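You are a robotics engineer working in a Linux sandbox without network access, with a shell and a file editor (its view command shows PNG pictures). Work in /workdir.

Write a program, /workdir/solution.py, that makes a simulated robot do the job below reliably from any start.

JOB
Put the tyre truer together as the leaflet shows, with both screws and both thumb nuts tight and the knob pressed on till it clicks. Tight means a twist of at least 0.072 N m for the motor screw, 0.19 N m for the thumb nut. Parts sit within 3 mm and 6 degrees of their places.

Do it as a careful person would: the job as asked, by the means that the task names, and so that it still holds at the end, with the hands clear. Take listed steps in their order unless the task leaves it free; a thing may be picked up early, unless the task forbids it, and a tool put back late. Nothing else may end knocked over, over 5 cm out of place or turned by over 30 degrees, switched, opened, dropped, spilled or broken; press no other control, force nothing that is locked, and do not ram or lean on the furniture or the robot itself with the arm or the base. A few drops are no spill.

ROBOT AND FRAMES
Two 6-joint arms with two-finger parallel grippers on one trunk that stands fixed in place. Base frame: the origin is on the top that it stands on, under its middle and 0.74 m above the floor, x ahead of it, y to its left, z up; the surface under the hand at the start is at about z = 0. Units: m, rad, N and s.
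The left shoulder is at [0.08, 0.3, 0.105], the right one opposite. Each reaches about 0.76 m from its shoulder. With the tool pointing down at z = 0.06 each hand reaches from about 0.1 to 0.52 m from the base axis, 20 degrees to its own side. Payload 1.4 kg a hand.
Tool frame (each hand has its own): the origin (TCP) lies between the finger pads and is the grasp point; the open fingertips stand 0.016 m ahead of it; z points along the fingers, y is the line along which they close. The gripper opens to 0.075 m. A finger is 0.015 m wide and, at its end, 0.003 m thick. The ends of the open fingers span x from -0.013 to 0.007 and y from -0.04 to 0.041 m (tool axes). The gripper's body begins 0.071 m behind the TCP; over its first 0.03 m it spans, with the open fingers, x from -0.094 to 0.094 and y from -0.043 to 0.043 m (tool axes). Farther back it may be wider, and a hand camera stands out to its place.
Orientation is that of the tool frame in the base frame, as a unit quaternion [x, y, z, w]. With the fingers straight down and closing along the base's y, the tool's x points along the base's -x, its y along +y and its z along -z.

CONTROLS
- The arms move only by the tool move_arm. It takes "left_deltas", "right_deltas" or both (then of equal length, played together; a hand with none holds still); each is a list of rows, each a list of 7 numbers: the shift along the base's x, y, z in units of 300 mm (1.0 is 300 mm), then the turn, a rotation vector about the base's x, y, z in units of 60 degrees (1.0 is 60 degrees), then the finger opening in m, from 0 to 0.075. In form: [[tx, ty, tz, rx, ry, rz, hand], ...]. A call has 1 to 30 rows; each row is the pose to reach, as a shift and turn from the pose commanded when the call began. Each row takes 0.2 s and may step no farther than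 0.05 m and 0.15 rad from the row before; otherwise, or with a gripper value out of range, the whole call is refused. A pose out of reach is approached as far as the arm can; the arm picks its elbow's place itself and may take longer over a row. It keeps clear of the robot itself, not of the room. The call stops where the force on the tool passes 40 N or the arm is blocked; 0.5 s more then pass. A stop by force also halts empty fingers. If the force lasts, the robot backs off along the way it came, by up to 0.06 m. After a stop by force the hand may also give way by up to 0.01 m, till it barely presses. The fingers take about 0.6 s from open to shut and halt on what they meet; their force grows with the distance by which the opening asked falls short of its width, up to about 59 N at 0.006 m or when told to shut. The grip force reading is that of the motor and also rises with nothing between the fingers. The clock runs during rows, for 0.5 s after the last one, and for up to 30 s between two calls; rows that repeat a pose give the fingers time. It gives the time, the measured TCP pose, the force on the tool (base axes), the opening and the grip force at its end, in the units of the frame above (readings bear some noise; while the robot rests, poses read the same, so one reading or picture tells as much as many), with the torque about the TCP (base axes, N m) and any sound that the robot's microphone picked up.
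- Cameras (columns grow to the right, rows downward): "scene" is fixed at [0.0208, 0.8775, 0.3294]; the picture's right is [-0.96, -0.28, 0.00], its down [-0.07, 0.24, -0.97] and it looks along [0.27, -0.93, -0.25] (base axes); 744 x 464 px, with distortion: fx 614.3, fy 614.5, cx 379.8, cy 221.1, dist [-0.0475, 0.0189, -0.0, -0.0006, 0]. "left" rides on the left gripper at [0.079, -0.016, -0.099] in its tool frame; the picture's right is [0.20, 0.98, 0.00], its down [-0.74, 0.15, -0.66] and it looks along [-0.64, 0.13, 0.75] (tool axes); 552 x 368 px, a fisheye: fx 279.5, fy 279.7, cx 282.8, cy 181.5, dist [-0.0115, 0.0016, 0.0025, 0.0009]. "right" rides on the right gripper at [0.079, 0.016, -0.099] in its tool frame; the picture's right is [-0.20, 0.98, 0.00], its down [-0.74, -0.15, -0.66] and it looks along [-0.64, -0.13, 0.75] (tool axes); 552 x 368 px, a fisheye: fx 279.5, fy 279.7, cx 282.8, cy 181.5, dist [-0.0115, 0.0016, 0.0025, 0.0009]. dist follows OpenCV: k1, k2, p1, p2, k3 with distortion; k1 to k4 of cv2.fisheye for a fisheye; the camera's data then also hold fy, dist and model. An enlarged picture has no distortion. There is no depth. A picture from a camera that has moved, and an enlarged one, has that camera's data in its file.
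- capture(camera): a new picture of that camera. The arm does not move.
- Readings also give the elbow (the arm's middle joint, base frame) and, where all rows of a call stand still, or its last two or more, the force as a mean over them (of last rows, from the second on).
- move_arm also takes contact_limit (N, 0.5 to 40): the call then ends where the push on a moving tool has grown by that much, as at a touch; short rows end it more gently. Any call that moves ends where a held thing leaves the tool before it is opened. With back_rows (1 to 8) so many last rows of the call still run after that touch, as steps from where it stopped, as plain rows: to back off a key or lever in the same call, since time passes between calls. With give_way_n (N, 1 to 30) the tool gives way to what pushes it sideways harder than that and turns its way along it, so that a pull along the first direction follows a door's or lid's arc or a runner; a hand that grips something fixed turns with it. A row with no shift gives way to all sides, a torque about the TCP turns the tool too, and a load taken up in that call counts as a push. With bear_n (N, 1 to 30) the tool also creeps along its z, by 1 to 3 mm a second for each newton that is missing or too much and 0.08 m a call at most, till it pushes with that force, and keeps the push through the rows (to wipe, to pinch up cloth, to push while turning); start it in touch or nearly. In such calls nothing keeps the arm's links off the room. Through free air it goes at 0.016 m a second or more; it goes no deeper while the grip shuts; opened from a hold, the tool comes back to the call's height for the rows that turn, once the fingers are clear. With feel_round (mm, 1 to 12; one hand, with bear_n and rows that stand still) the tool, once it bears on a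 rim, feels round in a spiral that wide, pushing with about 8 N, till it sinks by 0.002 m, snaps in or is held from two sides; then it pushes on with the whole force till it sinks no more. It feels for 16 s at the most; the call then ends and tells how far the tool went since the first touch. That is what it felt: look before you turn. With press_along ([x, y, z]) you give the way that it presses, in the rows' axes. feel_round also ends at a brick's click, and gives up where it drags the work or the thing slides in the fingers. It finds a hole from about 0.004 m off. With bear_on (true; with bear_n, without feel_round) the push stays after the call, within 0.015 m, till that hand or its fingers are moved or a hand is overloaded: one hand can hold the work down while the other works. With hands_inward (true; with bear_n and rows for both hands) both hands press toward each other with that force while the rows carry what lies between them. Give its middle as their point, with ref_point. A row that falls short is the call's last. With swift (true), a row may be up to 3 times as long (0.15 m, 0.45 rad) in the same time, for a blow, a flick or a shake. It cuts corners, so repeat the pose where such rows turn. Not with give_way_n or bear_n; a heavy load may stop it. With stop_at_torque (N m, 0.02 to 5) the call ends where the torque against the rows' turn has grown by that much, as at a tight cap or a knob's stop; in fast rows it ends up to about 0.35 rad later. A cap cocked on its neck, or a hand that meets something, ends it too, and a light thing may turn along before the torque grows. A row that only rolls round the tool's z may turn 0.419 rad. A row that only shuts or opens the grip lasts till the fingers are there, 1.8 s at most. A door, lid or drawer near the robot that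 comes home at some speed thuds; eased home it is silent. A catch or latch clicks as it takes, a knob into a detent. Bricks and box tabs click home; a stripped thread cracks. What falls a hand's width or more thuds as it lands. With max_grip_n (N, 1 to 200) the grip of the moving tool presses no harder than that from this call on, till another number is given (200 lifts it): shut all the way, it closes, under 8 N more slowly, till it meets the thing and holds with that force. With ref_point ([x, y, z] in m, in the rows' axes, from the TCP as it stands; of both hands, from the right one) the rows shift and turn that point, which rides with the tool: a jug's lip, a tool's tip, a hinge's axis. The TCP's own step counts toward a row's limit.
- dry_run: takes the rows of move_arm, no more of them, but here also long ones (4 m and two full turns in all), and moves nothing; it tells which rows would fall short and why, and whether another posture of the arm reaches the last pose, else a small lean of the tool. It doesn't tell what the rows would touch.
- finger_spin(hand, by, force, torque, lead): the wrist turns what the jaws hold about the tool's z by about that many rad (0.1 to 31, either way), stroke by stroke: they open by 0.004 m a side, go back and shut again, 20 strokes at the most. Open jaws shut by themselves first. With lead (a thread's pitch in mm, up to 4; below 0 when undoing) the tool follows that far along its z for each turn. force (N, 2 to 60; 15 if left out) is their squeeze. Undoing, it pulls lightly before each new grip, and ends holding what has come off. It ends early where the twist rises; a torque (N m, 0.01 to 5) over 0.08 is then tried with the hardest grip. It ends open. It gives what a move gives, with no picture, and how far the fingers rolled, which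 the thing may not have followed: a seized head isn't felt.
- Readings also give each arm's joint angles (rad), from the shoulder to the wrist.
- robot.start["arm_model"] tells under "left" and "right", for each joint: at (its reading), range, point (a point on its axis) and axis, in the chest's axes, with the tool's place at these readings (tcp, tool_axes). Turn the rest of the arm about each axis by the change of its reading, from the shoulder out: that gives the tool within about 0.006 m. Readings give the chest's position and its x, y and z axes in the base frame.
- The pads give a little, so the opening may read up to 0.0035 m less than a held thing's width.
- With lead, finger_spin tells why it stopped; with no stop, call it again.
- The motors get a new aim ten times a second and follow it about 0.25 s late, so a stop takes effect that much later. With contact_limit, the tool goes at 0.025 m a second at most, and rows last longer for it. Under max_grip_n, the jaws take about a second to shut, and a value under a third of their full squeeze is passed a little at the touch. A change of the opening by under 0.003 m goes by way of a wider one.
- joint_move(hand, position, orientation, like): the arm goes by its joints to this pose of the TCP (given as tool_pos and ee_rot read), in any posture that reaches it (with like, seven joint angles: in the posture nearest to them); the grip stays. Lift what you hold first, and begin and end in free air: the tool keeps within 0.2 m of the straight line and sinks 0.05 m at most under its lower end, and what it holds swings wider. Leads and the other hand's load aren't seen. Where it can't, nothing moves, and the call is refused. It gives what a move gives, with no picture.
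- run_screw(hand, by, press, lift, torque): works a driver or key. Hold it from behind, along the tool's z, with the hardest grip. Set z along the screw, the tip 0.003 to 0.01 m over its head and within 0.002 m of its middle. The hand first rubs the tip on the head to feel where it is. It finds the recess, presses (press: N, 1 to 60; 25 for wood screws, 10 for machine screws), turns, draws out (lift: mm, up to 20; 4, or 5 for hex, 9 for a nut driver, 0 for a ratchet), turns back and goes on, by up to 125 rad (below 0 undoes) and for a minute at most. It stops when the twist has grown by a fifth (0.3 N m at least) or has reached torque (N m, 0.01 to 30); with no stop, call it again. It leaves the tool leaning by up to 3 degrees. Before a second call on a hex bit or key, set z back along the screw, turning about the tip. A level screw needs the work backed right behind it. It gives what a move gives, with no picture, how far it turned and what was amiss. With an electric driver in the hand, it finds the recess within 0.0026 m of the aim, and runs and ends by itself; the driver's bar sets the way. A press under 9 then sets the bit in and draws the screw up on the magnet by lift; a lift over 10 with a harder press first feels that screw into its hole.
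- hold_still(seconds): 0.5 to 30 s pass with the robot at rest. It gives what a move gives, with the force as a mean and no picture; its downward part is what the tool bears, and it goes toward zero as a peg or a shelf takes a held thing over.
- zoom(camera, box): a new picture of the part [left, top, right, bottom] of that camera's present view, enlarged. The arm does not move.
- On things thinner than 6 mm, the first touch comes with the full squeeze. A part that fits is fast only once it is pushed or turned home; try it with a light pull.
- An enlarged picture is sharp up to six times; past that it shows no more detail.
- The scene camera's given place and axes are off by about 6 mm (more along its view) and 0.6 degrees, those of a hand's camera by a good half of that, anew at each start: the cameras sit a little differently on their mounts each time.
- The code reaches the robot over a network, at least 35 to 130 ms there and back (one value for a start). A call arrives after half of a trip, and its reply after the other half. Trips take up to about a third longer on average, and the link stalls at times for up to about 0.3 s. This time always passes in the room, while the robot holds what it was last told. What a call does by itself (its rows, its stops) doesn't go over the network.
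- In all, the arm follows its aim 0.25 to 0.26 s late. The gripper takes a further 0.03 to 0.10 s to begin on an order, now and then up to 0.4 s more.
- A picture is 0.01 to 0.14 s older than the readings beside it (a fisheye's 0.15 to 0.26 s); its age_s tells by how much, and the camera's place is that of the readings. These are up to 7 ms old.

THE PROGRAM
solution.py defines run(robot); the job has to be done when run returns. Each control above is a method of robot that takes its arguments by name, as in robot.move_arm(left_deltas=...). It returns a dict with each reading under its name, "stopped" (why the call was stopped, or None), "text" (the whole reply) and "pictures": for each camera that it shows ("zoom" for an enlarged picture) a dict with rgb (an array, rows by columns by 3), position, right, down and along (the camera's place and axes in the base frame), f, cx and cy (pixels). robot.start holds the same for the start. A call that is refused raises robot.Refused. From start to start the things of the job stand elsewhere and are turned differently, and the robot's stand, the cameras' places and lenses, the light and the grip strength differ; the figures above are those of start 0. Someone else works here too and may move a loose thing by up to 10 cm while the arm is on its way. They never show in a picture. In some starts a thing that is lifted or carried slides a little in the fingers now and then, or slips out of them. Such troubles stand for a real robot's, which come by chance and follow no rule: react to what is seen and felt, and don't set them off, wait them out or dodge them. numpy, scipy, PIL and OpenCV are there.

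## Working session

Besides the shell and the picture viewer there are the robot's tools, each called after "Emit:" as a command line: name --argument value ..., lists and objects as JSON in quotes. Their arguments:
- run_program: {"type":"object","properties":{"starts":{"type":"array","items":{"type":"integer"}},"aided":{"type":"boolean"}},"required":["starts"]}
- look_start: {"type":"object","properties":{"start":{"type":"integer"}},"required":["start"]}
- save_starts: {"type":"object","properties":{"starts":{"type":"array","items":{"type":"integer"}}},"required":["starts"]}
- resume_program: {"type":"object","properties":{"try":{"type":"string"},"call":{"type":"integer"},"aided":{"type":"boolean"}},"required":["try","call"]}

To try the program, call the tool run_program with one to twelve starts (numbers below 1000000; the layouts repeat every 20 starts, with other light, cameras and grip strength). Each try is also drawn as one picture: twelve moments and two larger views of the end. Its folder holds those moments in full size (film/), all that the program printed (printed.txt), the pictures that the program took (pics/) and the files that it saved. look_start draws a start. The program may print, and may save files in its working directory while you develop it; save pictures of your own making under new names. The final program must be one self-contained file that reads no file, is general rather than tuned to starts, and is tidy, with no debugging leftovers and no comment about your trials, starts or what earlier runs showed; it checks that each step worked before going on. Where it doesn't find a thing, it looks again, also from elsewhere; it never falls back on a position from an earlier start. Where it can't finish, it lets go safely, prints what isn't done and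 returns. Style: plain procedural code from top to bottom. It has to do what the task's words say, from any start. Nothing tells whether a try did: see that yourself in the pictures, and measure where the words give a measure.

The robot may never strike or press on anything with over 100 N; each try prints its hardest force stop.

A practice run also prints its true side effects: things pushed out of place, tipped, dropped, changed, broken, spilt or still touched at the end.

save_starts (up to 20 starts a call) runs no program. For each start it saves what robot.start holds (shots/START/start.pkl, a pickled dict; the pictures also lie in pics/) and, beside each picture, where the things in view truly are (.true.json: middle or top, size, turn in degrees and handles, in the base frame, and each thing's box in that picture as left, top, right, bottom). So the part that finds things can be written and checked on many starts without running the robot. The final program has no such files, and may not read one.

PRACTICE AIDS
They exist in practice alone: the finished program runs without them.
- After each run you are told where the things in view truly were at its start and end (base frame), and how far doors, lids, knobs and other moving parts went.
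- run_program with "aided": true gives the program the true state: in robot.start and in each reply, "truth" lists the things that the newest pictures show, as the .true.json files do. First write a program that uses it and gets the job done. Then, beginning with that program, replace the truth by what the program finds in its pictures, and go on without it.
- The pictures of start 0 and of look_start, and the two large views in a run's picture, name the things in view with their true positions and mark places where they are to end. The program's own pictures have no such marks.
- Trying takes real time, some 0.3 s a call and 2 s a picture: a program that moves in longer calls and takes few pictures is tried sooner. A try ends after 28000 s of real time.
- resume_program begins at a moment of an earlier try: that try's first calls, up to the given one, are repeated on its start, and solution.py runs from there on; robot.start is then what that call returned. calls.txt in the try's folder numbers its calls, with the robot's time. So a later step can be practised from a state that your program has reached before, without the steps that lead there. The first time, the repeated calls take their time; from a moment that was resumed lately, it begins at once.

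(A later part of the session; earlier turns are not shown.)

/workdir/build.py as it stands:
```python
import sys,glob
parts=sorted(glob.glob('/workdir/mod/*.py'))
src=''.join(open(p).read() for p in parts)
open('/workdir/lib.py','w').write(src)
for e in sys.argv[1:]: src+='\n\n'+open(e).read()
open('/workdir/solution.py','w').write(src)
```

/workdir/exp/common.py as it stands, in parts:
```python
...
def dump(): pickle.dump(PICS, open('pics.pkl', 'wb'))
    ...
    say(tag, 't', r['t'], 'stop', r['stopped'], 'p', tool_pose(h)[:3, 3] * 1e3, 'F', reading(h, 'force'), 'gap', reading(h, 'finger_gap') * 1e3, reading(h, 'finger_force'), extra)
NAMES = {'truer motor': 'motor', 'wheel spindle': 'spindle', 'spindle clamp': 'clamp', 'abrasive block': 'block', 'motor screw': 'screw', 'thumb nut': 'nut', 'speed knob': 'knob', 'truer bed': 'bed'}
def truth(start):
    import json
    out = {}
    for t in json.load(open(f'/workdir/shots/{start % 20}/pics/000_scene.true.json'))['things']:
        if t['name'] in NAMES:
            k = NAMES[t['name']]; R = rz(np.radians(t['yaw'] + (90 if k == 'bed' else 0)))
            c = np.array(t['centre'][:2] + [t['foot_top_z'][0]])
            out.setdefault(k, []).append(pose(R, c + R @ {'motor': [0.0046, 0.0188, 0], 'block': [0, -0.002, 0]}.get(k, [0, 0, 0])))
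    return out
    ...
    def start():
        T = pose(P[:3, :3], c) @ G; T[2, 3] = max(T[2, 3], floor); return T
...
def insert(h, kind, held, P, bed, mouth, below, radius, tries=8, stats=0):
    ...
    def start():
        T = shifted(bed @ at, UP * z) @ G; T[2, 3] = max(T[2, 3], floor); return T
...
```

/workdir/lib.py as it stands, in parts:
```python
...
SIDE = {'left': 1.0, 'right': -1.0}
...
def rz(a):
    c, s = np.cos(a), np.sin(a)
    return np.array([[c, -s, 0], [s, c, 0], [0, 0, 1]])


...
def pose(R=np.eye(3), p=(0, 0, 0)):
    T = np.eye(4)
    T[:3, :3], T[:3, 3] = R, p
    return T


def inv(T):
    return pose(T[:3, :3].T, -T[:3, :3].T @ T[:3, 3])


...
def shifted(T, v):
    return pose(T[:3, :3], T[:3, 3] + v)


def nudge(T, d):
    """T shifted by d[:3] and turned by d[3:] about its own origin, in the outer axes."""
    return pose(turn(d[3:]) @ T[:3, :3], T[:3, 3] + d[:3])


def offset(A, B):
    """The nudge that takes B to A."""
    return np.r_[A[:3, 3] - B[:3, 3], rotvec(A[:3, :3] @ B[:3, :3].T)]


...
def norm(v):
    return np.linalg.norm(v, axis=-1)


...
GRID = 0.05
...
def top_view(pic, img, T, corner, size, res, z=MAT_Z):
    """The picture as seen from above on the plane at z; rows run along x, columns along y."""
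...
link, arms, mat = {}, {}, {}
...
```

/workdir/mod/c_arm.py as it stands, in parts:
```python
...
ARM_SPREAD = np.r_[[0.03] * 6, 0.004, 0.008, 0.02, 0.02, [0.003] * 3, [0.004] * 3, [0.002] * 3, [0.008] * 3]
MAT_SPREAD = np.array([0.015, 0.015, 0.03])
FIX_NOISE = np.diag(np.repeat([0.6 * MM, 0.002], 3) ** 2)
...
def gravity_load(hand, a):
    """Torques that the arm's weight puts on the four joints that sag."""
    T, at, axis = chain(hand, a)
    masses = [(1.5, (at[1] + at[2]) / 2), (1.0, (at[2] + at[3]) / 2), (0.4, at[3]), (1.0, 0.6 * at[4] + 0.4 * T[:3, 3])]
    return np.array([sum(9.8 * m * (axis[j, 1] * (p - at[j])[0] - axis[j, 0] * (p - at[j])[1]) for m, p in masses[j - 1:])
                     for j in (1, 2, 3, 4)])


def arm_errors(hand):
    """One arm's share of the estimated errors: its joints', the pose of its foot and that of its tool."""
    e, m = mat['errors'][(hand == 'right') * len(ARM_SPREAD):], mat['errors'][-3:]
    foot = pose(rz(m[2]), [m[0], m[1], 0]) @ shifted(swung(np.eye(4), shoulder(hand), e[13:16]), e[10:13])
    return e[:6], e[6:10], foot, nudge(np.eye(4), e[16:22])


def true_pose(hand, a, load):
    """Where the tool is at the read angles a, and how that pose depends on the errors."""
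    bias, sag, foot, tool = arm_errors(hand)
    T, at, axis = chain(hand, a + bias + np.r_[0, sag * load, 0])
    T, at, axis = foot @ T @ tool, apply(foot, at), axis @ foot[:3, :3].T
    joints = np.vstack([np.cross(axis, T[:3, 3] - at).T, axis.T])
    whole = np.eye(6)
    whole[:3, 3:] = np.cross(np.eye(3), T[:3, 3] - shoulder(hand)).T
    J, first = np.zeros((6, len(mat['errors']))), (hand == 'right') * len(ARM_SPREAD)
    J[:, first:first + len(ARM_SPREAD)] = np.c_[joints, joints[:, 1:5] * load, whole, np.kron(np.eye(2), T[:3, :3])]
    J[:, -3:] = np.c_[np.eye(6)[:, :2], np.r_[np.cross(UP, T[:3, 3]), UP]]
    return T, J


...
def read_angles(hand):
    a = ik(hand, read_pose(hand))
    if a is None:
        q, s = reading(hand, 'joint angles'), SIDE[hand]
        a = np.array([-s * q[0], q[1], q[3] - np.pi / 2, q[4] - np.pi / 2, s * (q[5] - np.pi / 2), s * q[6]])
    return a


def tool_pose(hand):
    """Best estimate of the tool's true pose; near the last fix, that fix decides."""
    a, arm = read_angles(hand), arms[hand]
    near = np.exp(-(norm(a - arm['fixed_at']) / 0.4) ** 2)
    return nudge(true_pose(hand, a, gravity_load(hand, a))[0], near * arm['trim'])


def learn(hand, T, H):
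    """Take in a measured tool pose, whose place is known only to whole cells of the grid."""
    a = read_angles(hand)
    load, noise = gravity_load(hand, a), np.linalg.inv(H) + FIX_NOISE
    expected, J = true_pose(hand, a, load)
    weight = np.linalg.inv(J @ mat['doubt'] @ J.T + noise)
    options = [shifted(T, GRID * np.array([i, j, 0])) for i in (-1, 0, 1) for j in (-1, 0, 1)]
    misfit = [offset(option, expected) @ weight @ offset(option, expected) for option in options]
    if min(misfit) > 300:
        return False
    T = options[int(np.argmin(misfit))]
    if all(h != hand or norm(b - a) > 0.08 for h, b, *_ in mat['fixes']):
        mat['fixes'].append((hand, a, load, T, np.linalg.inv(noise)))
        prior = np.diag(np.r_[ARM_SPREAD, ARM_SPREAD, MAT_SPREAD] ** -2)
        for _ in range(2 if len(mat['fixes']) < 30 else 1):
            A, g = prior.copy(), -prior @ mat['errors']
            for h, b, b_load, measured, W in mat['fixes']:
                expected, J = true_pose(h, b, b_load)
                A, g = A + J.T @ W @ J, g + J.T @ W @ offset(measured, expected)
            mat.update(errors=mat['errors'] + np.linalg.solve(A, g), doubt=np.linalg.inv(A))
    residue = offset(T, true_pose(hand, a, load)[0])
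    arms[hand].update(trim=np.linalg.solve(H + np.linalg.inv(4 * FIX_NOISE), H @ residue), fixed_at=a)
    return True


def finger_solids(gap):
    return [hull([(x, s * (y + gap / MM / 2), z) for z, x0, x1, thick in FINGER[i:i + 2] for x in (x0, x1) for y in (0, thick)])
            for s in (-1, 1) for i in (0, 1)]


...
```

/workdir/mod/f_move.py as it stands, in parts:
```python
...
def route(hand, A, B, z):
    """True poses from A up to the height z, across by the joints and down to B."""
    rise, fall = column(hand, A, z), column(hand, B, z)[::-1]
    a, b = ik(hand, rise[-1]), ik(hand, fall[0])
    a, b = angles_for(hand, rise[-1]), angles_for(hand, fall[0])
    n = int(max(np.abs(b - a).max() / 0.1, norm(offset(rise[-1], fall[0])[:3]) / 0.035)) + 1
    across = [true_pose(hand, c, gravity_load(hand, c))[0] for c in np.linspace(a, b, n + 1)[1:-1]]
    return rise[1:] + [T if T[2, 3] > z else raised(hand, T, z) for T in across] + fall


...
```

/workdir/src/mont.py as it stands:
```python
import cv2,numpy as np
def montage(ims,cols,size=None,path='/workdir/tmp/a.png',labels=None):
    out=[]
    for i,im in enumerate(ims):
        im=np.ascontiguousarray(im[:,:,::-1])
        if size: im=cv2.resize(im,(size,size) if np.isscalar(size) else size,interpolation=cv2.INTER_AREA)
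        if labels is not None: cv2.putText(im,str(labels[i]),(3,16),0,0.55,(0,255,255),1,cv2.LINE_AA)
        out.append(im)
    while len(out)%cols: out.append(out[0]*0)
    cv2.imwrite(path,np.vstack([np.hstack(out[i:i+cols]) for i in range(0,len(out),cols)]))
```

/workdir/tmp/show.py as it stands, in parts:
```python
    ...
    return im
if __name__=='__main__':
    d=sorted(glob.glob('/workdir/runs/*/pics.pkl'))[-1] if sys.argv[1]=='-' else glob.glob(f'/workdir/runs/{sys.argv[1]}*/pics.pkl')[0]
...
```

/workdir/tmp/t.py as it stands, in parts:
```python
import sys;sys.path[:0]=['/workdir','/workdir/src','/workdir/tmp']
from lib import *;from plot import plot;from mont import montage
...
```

View /workdir/tmp/a.png

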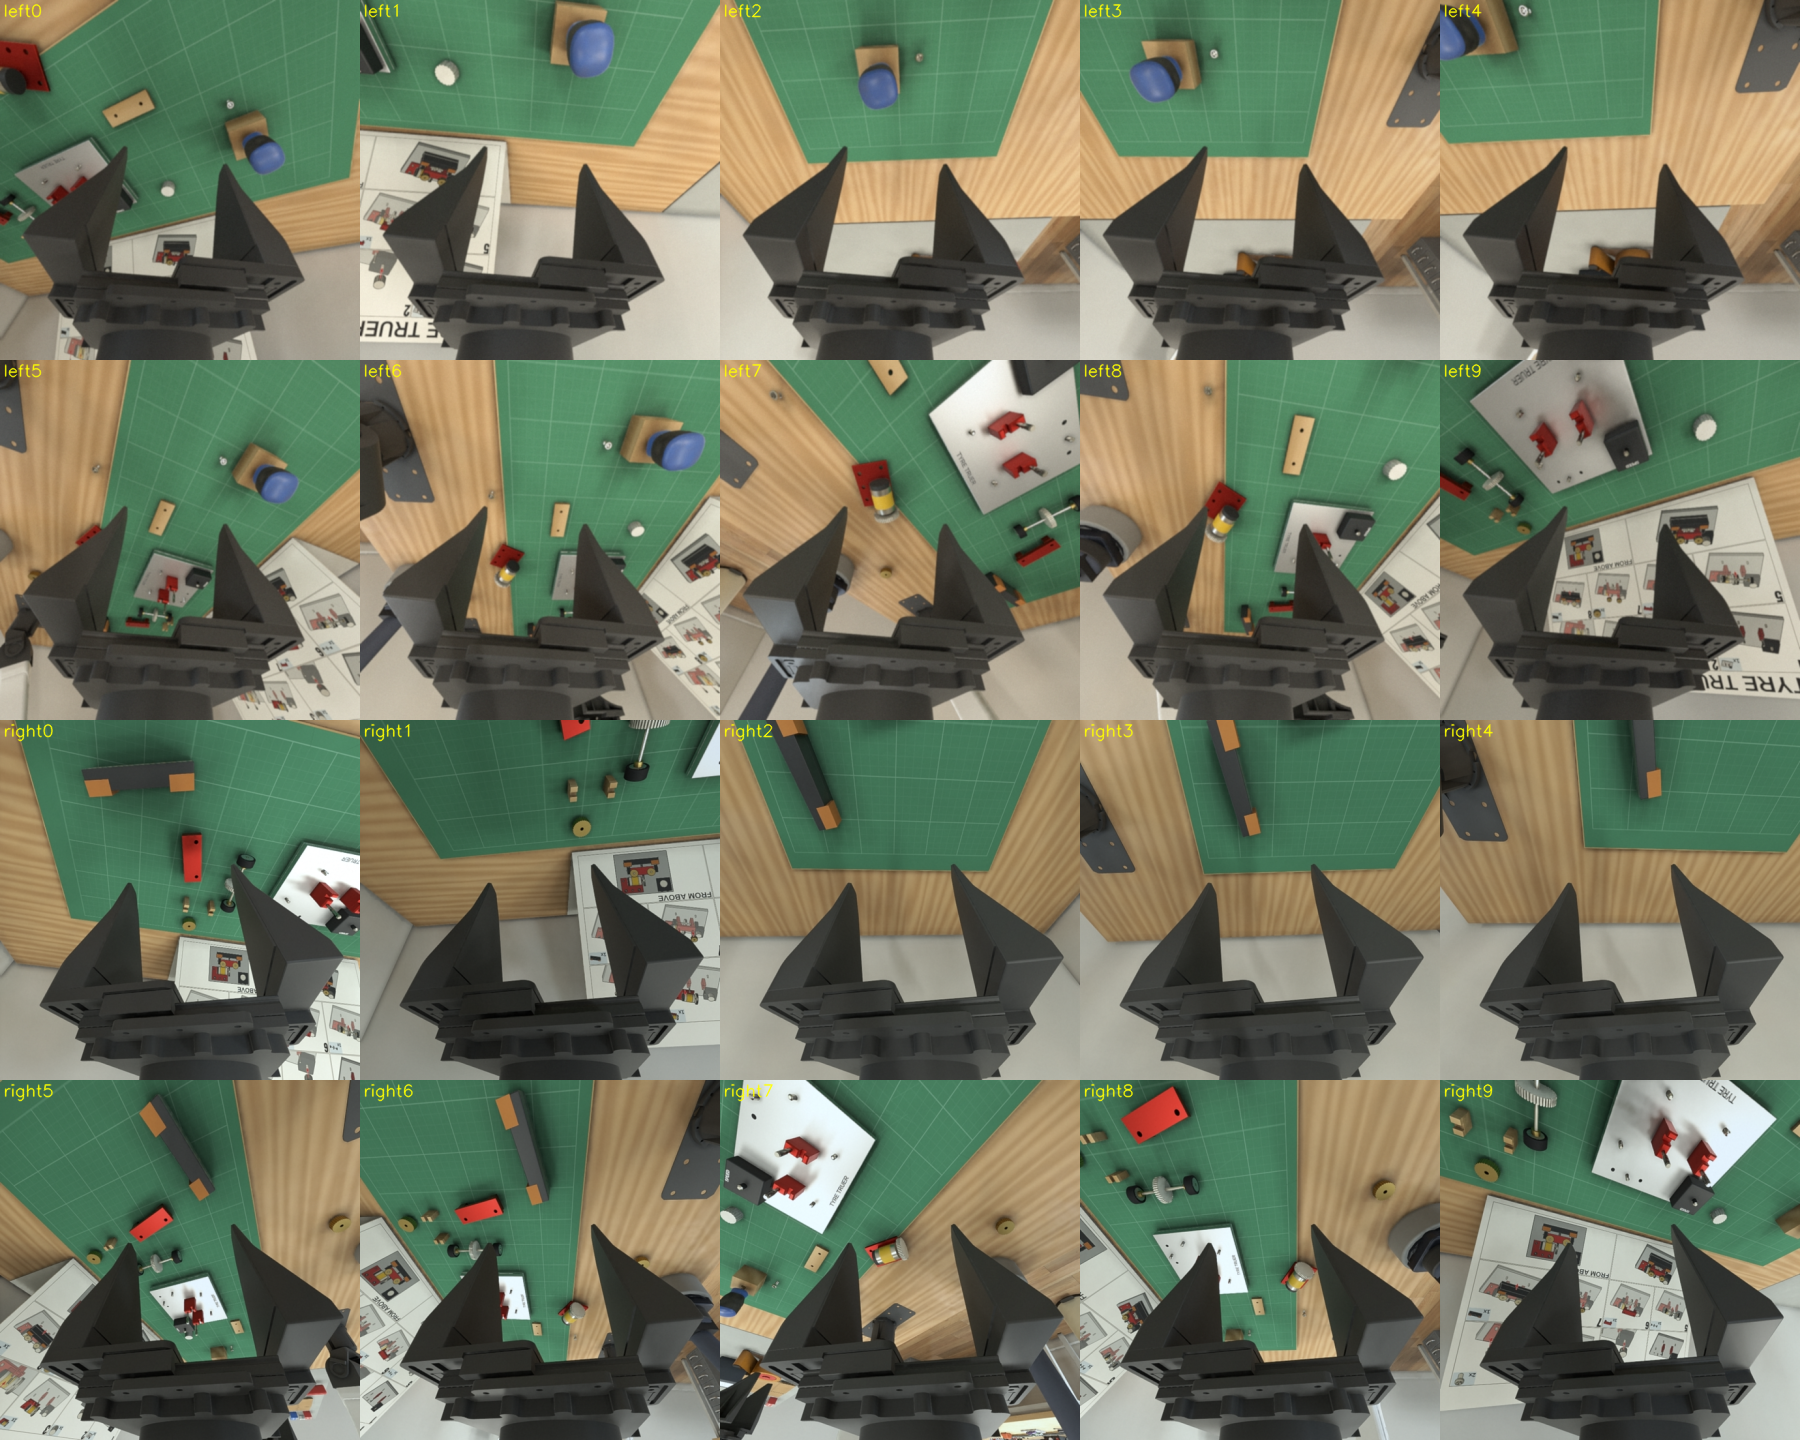

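```bash
cd /workdir && cat > tmp/sv.py <<'E'
import sys;sys.path.insert(0,'/workdir');sys.path.insert(0,'/workdir/src')
from lib import *
import lib,pickle,json
from mont import montage
np.set_printoptions(precision=2, suppress=True, linewidth=200)
def load(n):
    L=pickle.load(open(f'/workdir/data/sv/{n}.pkl','rb'));s=pickle.load(open(f'/workdir/data/sv/state{n}.pkl','rb'))
    arms.update(s['arms']);mat.update(s['mat'])
    for h in SIDE:
        d=np.median([t[0] for t in arms[h]['tips']],0);arms[h]['mount']=shifted(arms[h]['mount'],-d)
    for p in L:
        p['tool']=p['T']@inv(arms[p['hand']]['mount']);p.pop('fingers')
    return L
NAMES = {'truer motor': 'motor', 'wheel spindle': 'spindle', 'spindle clamp': 'clamp', 'abrasive block': 'block', 'motor screw': 'screw', 'thumb nut': 'nut', 'speed knob': 'knob', 'truer bed': 'bed','stubby screwdriver':'driver'}
def truth(n):
    T=json.load(open(f'/workdir/shots/{n}/pics/000_scene.true.json'))['things']
    b=np.array([t for t in T if t['name']=='truer work board'][0]['centre'][:2])
    sh=(mat['origin']-b+0.025)%0.05-0.025
    out=[]
    for t in T:
        if t['name'] in NAMES:
            k=NAMES[t['name']];R=rz(np.radians(t['yaw']+(90 if k=='bed' else 0)));c=np.array(t['centre'][:2]+[t['foot_top_z'][0]])+np.r_[sh,0]
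            out.append((k,pose(R,c+R@{'motor':[0.0046,0.0188,0],'block':[0,-0.002,0]}.get(k,[0,0,0])),t['tilt']))
    return out,b+sh,sh
def mosaic(L,res=0.002,z=0.012):
    corner=np.array([0.04,-0.56]);size=(int(0.54/res),int(1.06/res));best=np.full(size,9.);out=np.zeros(size+(3,),np.uint8)
    X,Y=np.meshgrid(corner[0]+np.arange(size[0])*res,corner[1]+np.arange(size[1])*res,indexing='ij')
    for p in L:
        im=p['rgb'].copy();im[225:]=0
        tv=top_view(p,im,p['T'],corner,size,res,z);d=np.hypot(X-p['T'][0,3],Y-p['T'][1,3]);ok=(cv2.erode(tv.max(2),np.ones((3,3)))>0)&(d<best)
        out[ok]=tv[ok];best[ok]=d[ok]
    return out
if __name__=='__main__':
    M=[]
    for n in range(20):
        L=load(n);print(n,truth(n)[2]*1e3,end=' ');m=mosaic(L,0.0024)[::-1,::-1].copy();cv2.putText(m,str(n),(3,15),0,0.6,(255,255,0),2);M.append(m)
    cv2.imwrite('/workdir/tmp/a.png',np.vstack([np.hstack(M[i:i+4]) for i in range(0,20,4)])[...,::-1])
E
python tmp/sv.py
```

```text
0 [6.8 1.8] 1 [2.84 1.15] 2 [ -4.77 -10.51] 3 [-7.27 -0.31] 4 [ 2.7  -2.07] 5 [ 0.34 -2.67] 6 [-0.25 -2.08] 7 [-12.53 -20.69] 8 [-3.79 -3.04] 9 [11.35 12.59] 10 [ -9.57 -10.37] 11 [-2.82  4.1 ] 12 [-3.26  4.48] 13 [-7.3   0.67] 14 [-1.1   0.28] 15 [-6.14 -1.67] 16 [ 2.24 -5.64] 17 [ 1.05 -5.93] 18 [-1.21  2.97] 19 [-8.44 -2.12] 
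```

View /workdir/tmp/a.png

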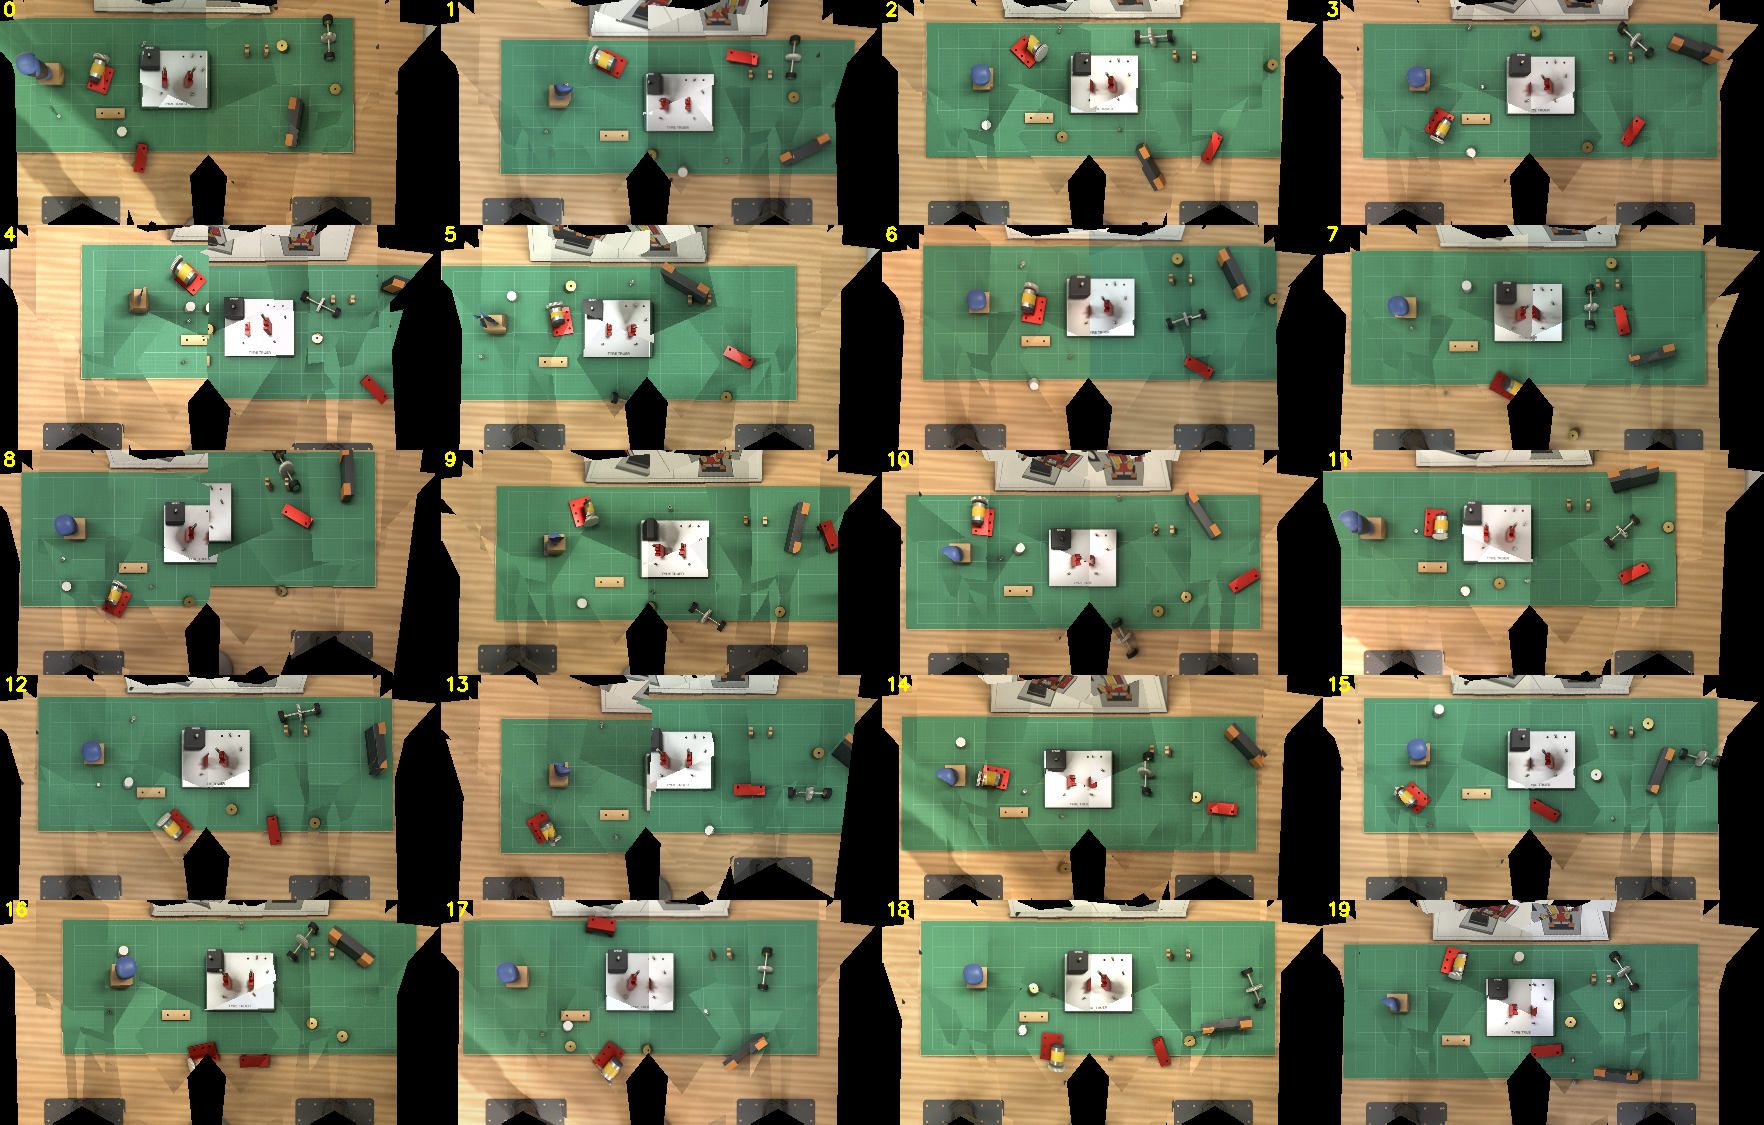

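```bash
cd /workdir
python - <<'E'
s=open('mod/c_arm.py').read()
a=s.index('def learn(');b=s.index('def finger_solids')
s=s[:a]+'''CELLS = [GRID * np.array([i, j, 0, 0, 0, 0]) for i in (0, -1, 1) for j in (0, -1, 1)]


def solve_errors(hand):
    """Fit the arms' errors to all fixes, moving those of one hand by a whole cell if they fit better there."""
    prior = np.diag(np.r_[ARM_SPREAD, ARM_SPREAD, MAT_SPREAD] ** -2)
    A, g, cost = prior.copy(), np.tile(-prior @ mat['errors'], (len(CELLS), 1)), np.zeros(len(CELLS))
    for taken in mat['fixes']:
        expected, J = true_pose(taken['hand'], taken['angles'])
        r = offset(taken['tool'], expected) + np.array(CELLS) * (taken['hand'] == hand)
        A, g, cost = A + J.T @ taken['weight'] @ J, g + r @ taken['weight'] @ J, cost + (r @ taken['weight'] * r).sum(1)
    mat['doubt'] = np.linalg.inv(A)
    best = np.argmin(cost - (g @ mat['doubt'] * g).sum(1))
    mat['errors'] = mat['errors'] + mat['doubt'] @ g[best]
    for taken in mat['fixes']:
        taken['tool'] = nudge(taken['tool'], CELLS[best] * (taken['hand'] == hand))
    return CELLS[best]


def learn(hand, T, H):
    """Take in a measured tool pose, whose place is known only to whole cells of the grid."""
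    a, noise = read_angles(hand), np.linalg.inv(H) + FIX_NOISE
    expected, J = true_pose(hand, a)
    r = offset(T, expected) + np.array(CELLS)
    misfit = (r @ np.linalg.inv(J @ mat['doubt'] @ J.T + noise) * r).sum(1)
    if misfit.min() > 300:
        return False
    T = nudge(T, CELLS[misfit.argmin()])
    if all(taken['hand'] != hand or norm(taken['angles'] - a) > 0.2 for taken in mat['fixes']):
        mat['fixes'].append(dict(hand=hand, angles=a, tool=T, weight=np.linalg.inv(noise)))
        T = nudge(T, solve_errors(hand) + solve_errors(hand))
    residue = offset(T, true_pose(hand, a)[0])
    arms[hand].update(trim=np.linalg.solve(H + np.linalg.inv(4 * FIX_NOISE), H @ residue), fixed_at=a)
    return True


'''+s[b:]
s=s.replace('''def true_pose(hand, a, load):
    """Where the tool is at the read angles a, and how that pose depends on the errors."""
    bias, sag, foot, tool = arm_errors(hand)
''','''def true_pose(hand, a):
    """Where the tool is at the read angles a, and how that pose depends on the errors."""
    (bias, sag, foot, tool), load = arm_errors(hand), gravity_load(hand, a)
''').replace("true_pose(hand, a, gravity_load(hand, a))","true_pose(hand, a)").replace("MAT_SPREAD = np.array([0.015, 0.015, 0.03])","MAT_SPREAD = np.array([0.025, 0.025, 0.03])")
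open('mod/c_arm.py','w').write(s)
s=open('mod/f_move.py').read()
s=s.replace("true_pose(hand, a, gravity_load(hand, a))","true_pose(hand, a)").replace("true_pose(hand, c, gravity_load(hand, c))","true_pose(hand, c)")
open('mod/f_move.py','w').write(s)
E
python build.py; cat > tmp/t.py <<'E'
from sv import *
for n in range(20):
    L=pickle.load(open(f'/workdir/data/sv/{n}.pkl','rb'));s=pickle.load(open(f'/workdir/data/sv/state{n}.pkl','rb'))
    arms.update(s['arms']);mat.update(s['mat']);old=mat['fixes']
    if isinstance(old[0],dict):continue
    mat.update(errors=mat['errors']*0,fixes=[]);tot={h:np.zeros(6) for h in SIDE};ev=[]
    for i,(h,a,ld,T,W) in enumerate(old):
        mat['fixes'].append(dict(hand=h,angles=a,tool=nudge(T,tot[h]),weight=W));d=solve_errors(h)+solve_errors(h);tot[h]+=d
        if d.any():ev.append((i,d[:2]))
    e=mat['errors'];print(n,ev,'mat',e[-3:]*1e3,'true',truth(n)[2]*1e3,'feet',e[10:13]*1e3,e[32:35]*1e3)
    for p in L:p['T']=nudge(p['T'],tot[p['hand']])
    pickle.dump(L,open(f'/workdir/data/sv/{n}.pkl','wb'));s['mat']=dict(mat);pickle.dump(s,open(f'/workdir/data/sv/state{n}.pkl','wb'))
E
cd tmp && python t.py
```

```text
0 [] mat [-3.7  0.9 12.6] true [6.8 1.8] feet [-1.05 -2.74 -1.39] [ 0.99  2.75 -0.14]
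1 [] mat [ 7.23  2.96 -1.24] true [2.84 1.15] feet [0.36 2.39 0.01] [-0.26 -2.35  0.49]
2 [] mat [-10.86 -10.27 -30.59] true [ -4.77 -10.51] feet [ 1.41  0.88 -0.03] [-1.57 -1.02 -1.57]
3 [] mat [ -8.96  -1.91 -17.72] true [-7.27 -0.31] feet [ 0.79  0.51 -0.08] [-0.92 -0.54 -0.56]
4 [(11, array([0.05, 0.  ])), (16, array([-0.05,  0.  ]))] mat [-16.21   0.14 -39.92] true [ 2.7  -2.07] feet [ 1.6   0.22 -0.32] [-1.83 -0.22 -0.39]
5 [] mat [  0.87  -0.71 -24.4 ] true [ 0.34 -2.67] feet [ 1.2  -1.    0.19] [-1.18  0.99 -0.69]
6 [] mat [ 7.1  -3.23 -3.08] true [-0.25 -2.08] feet [0.26 2.06 1.31] [-0.16 -2.1   1.66]
7 [] mat [  0.88 -21.43 -13.83] true [-12.53 -20.69] feet [ 0.85 -0.03  0.87] [-0.83 -0.28  0.95]
8 [] mat [11.91 -6.64 18.52] true [-3.79 -3.04] feet [-1.01  0.55  0.53] [ 1.19 -0.65 -3.68]
9 [] mat [12.97 14.74 -8.08] true [11.35 12.59] feet [0.44 2.23 0.16] [-0.26 -2.02 -0.22]
10 [] mat [ -4.19 -11.74   0.26] true [ -9.57 -10.37] feet [-0.24 -1.22 -0.86] [0.18 1.05 0.18]
11 [] mat [ -1.09   6.12 -10.52] true [-2.82  4.1 ] feet [ 0.54 -1.76  0.02] [-0.55  1.85 -2.92]
12 [] mat [  2.1    7.75 -16.36] true [-3.26  4.48] feet [ 0.95 -1.17  1.03] [-0.92  1.28  1.14]
13 [] mat [12.04  1.76 14.24] true [-7.3   0.67] feet [-0.37 -1.92  0.24] [ 0.55  1.95 -3.68]
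14 [] mat [ -8.98   1.03 -26.04] true [-1.1   0.28] feet [ 1.47  1.23 -0.44] [-1.59 -1.21 -2.58]
15 [] mat [-1.61 -1.53 -4.56] true [-6.14 -1.67] feet [0.22 2.01 0.11] [-0.24 -2.03  0.16]
16 [] mat [-2.72 -3.56  3.18] true [ 2.24 -5.64] feet [ 0.13 -0.38 -1.98] [-0.17  0.33 -0.32]
17 [] mat [ -2.67  -7.1  -19.12] true [ 1.05 -5.93] feet [ 0.87  0.58 -0.01] [-0.91 -0.68 -2.32]
18 [] mat [ -2.4    3.7  -18.78] true [-1.21  2.97] feet [ 0.81 -3.22  0.94] [-0.84  3.27 -0.33]
19 [] mat [ -0.57   0.54 -23.29] true [-8.44 -2.12] feet [1.16 0.76 0.34] [-1.17 -0.76 -0.27]
```

```bash
cd /workdir && ls && wc -l mod/* exp/*
```

```text
build.py
data
exp
lib.py
mod
pics
runs
shots
solution.py
src
start0
tmp
  129 mod/a_geom.py
  283 mod/b_see.py
  249 mod/c_arm.py
   47 mod/d_parts.py
   58 mod/f_move.py
  215 exp/common.py
   31 exp/e1.py
   20 exp/e2.py
   20 exp/e3.py
   23 exp/e4.py
   14 exp/e5.py
   14 exp/e6.py
   16 exp/e7.py
   17 exp/e8.py
 1136 total
```

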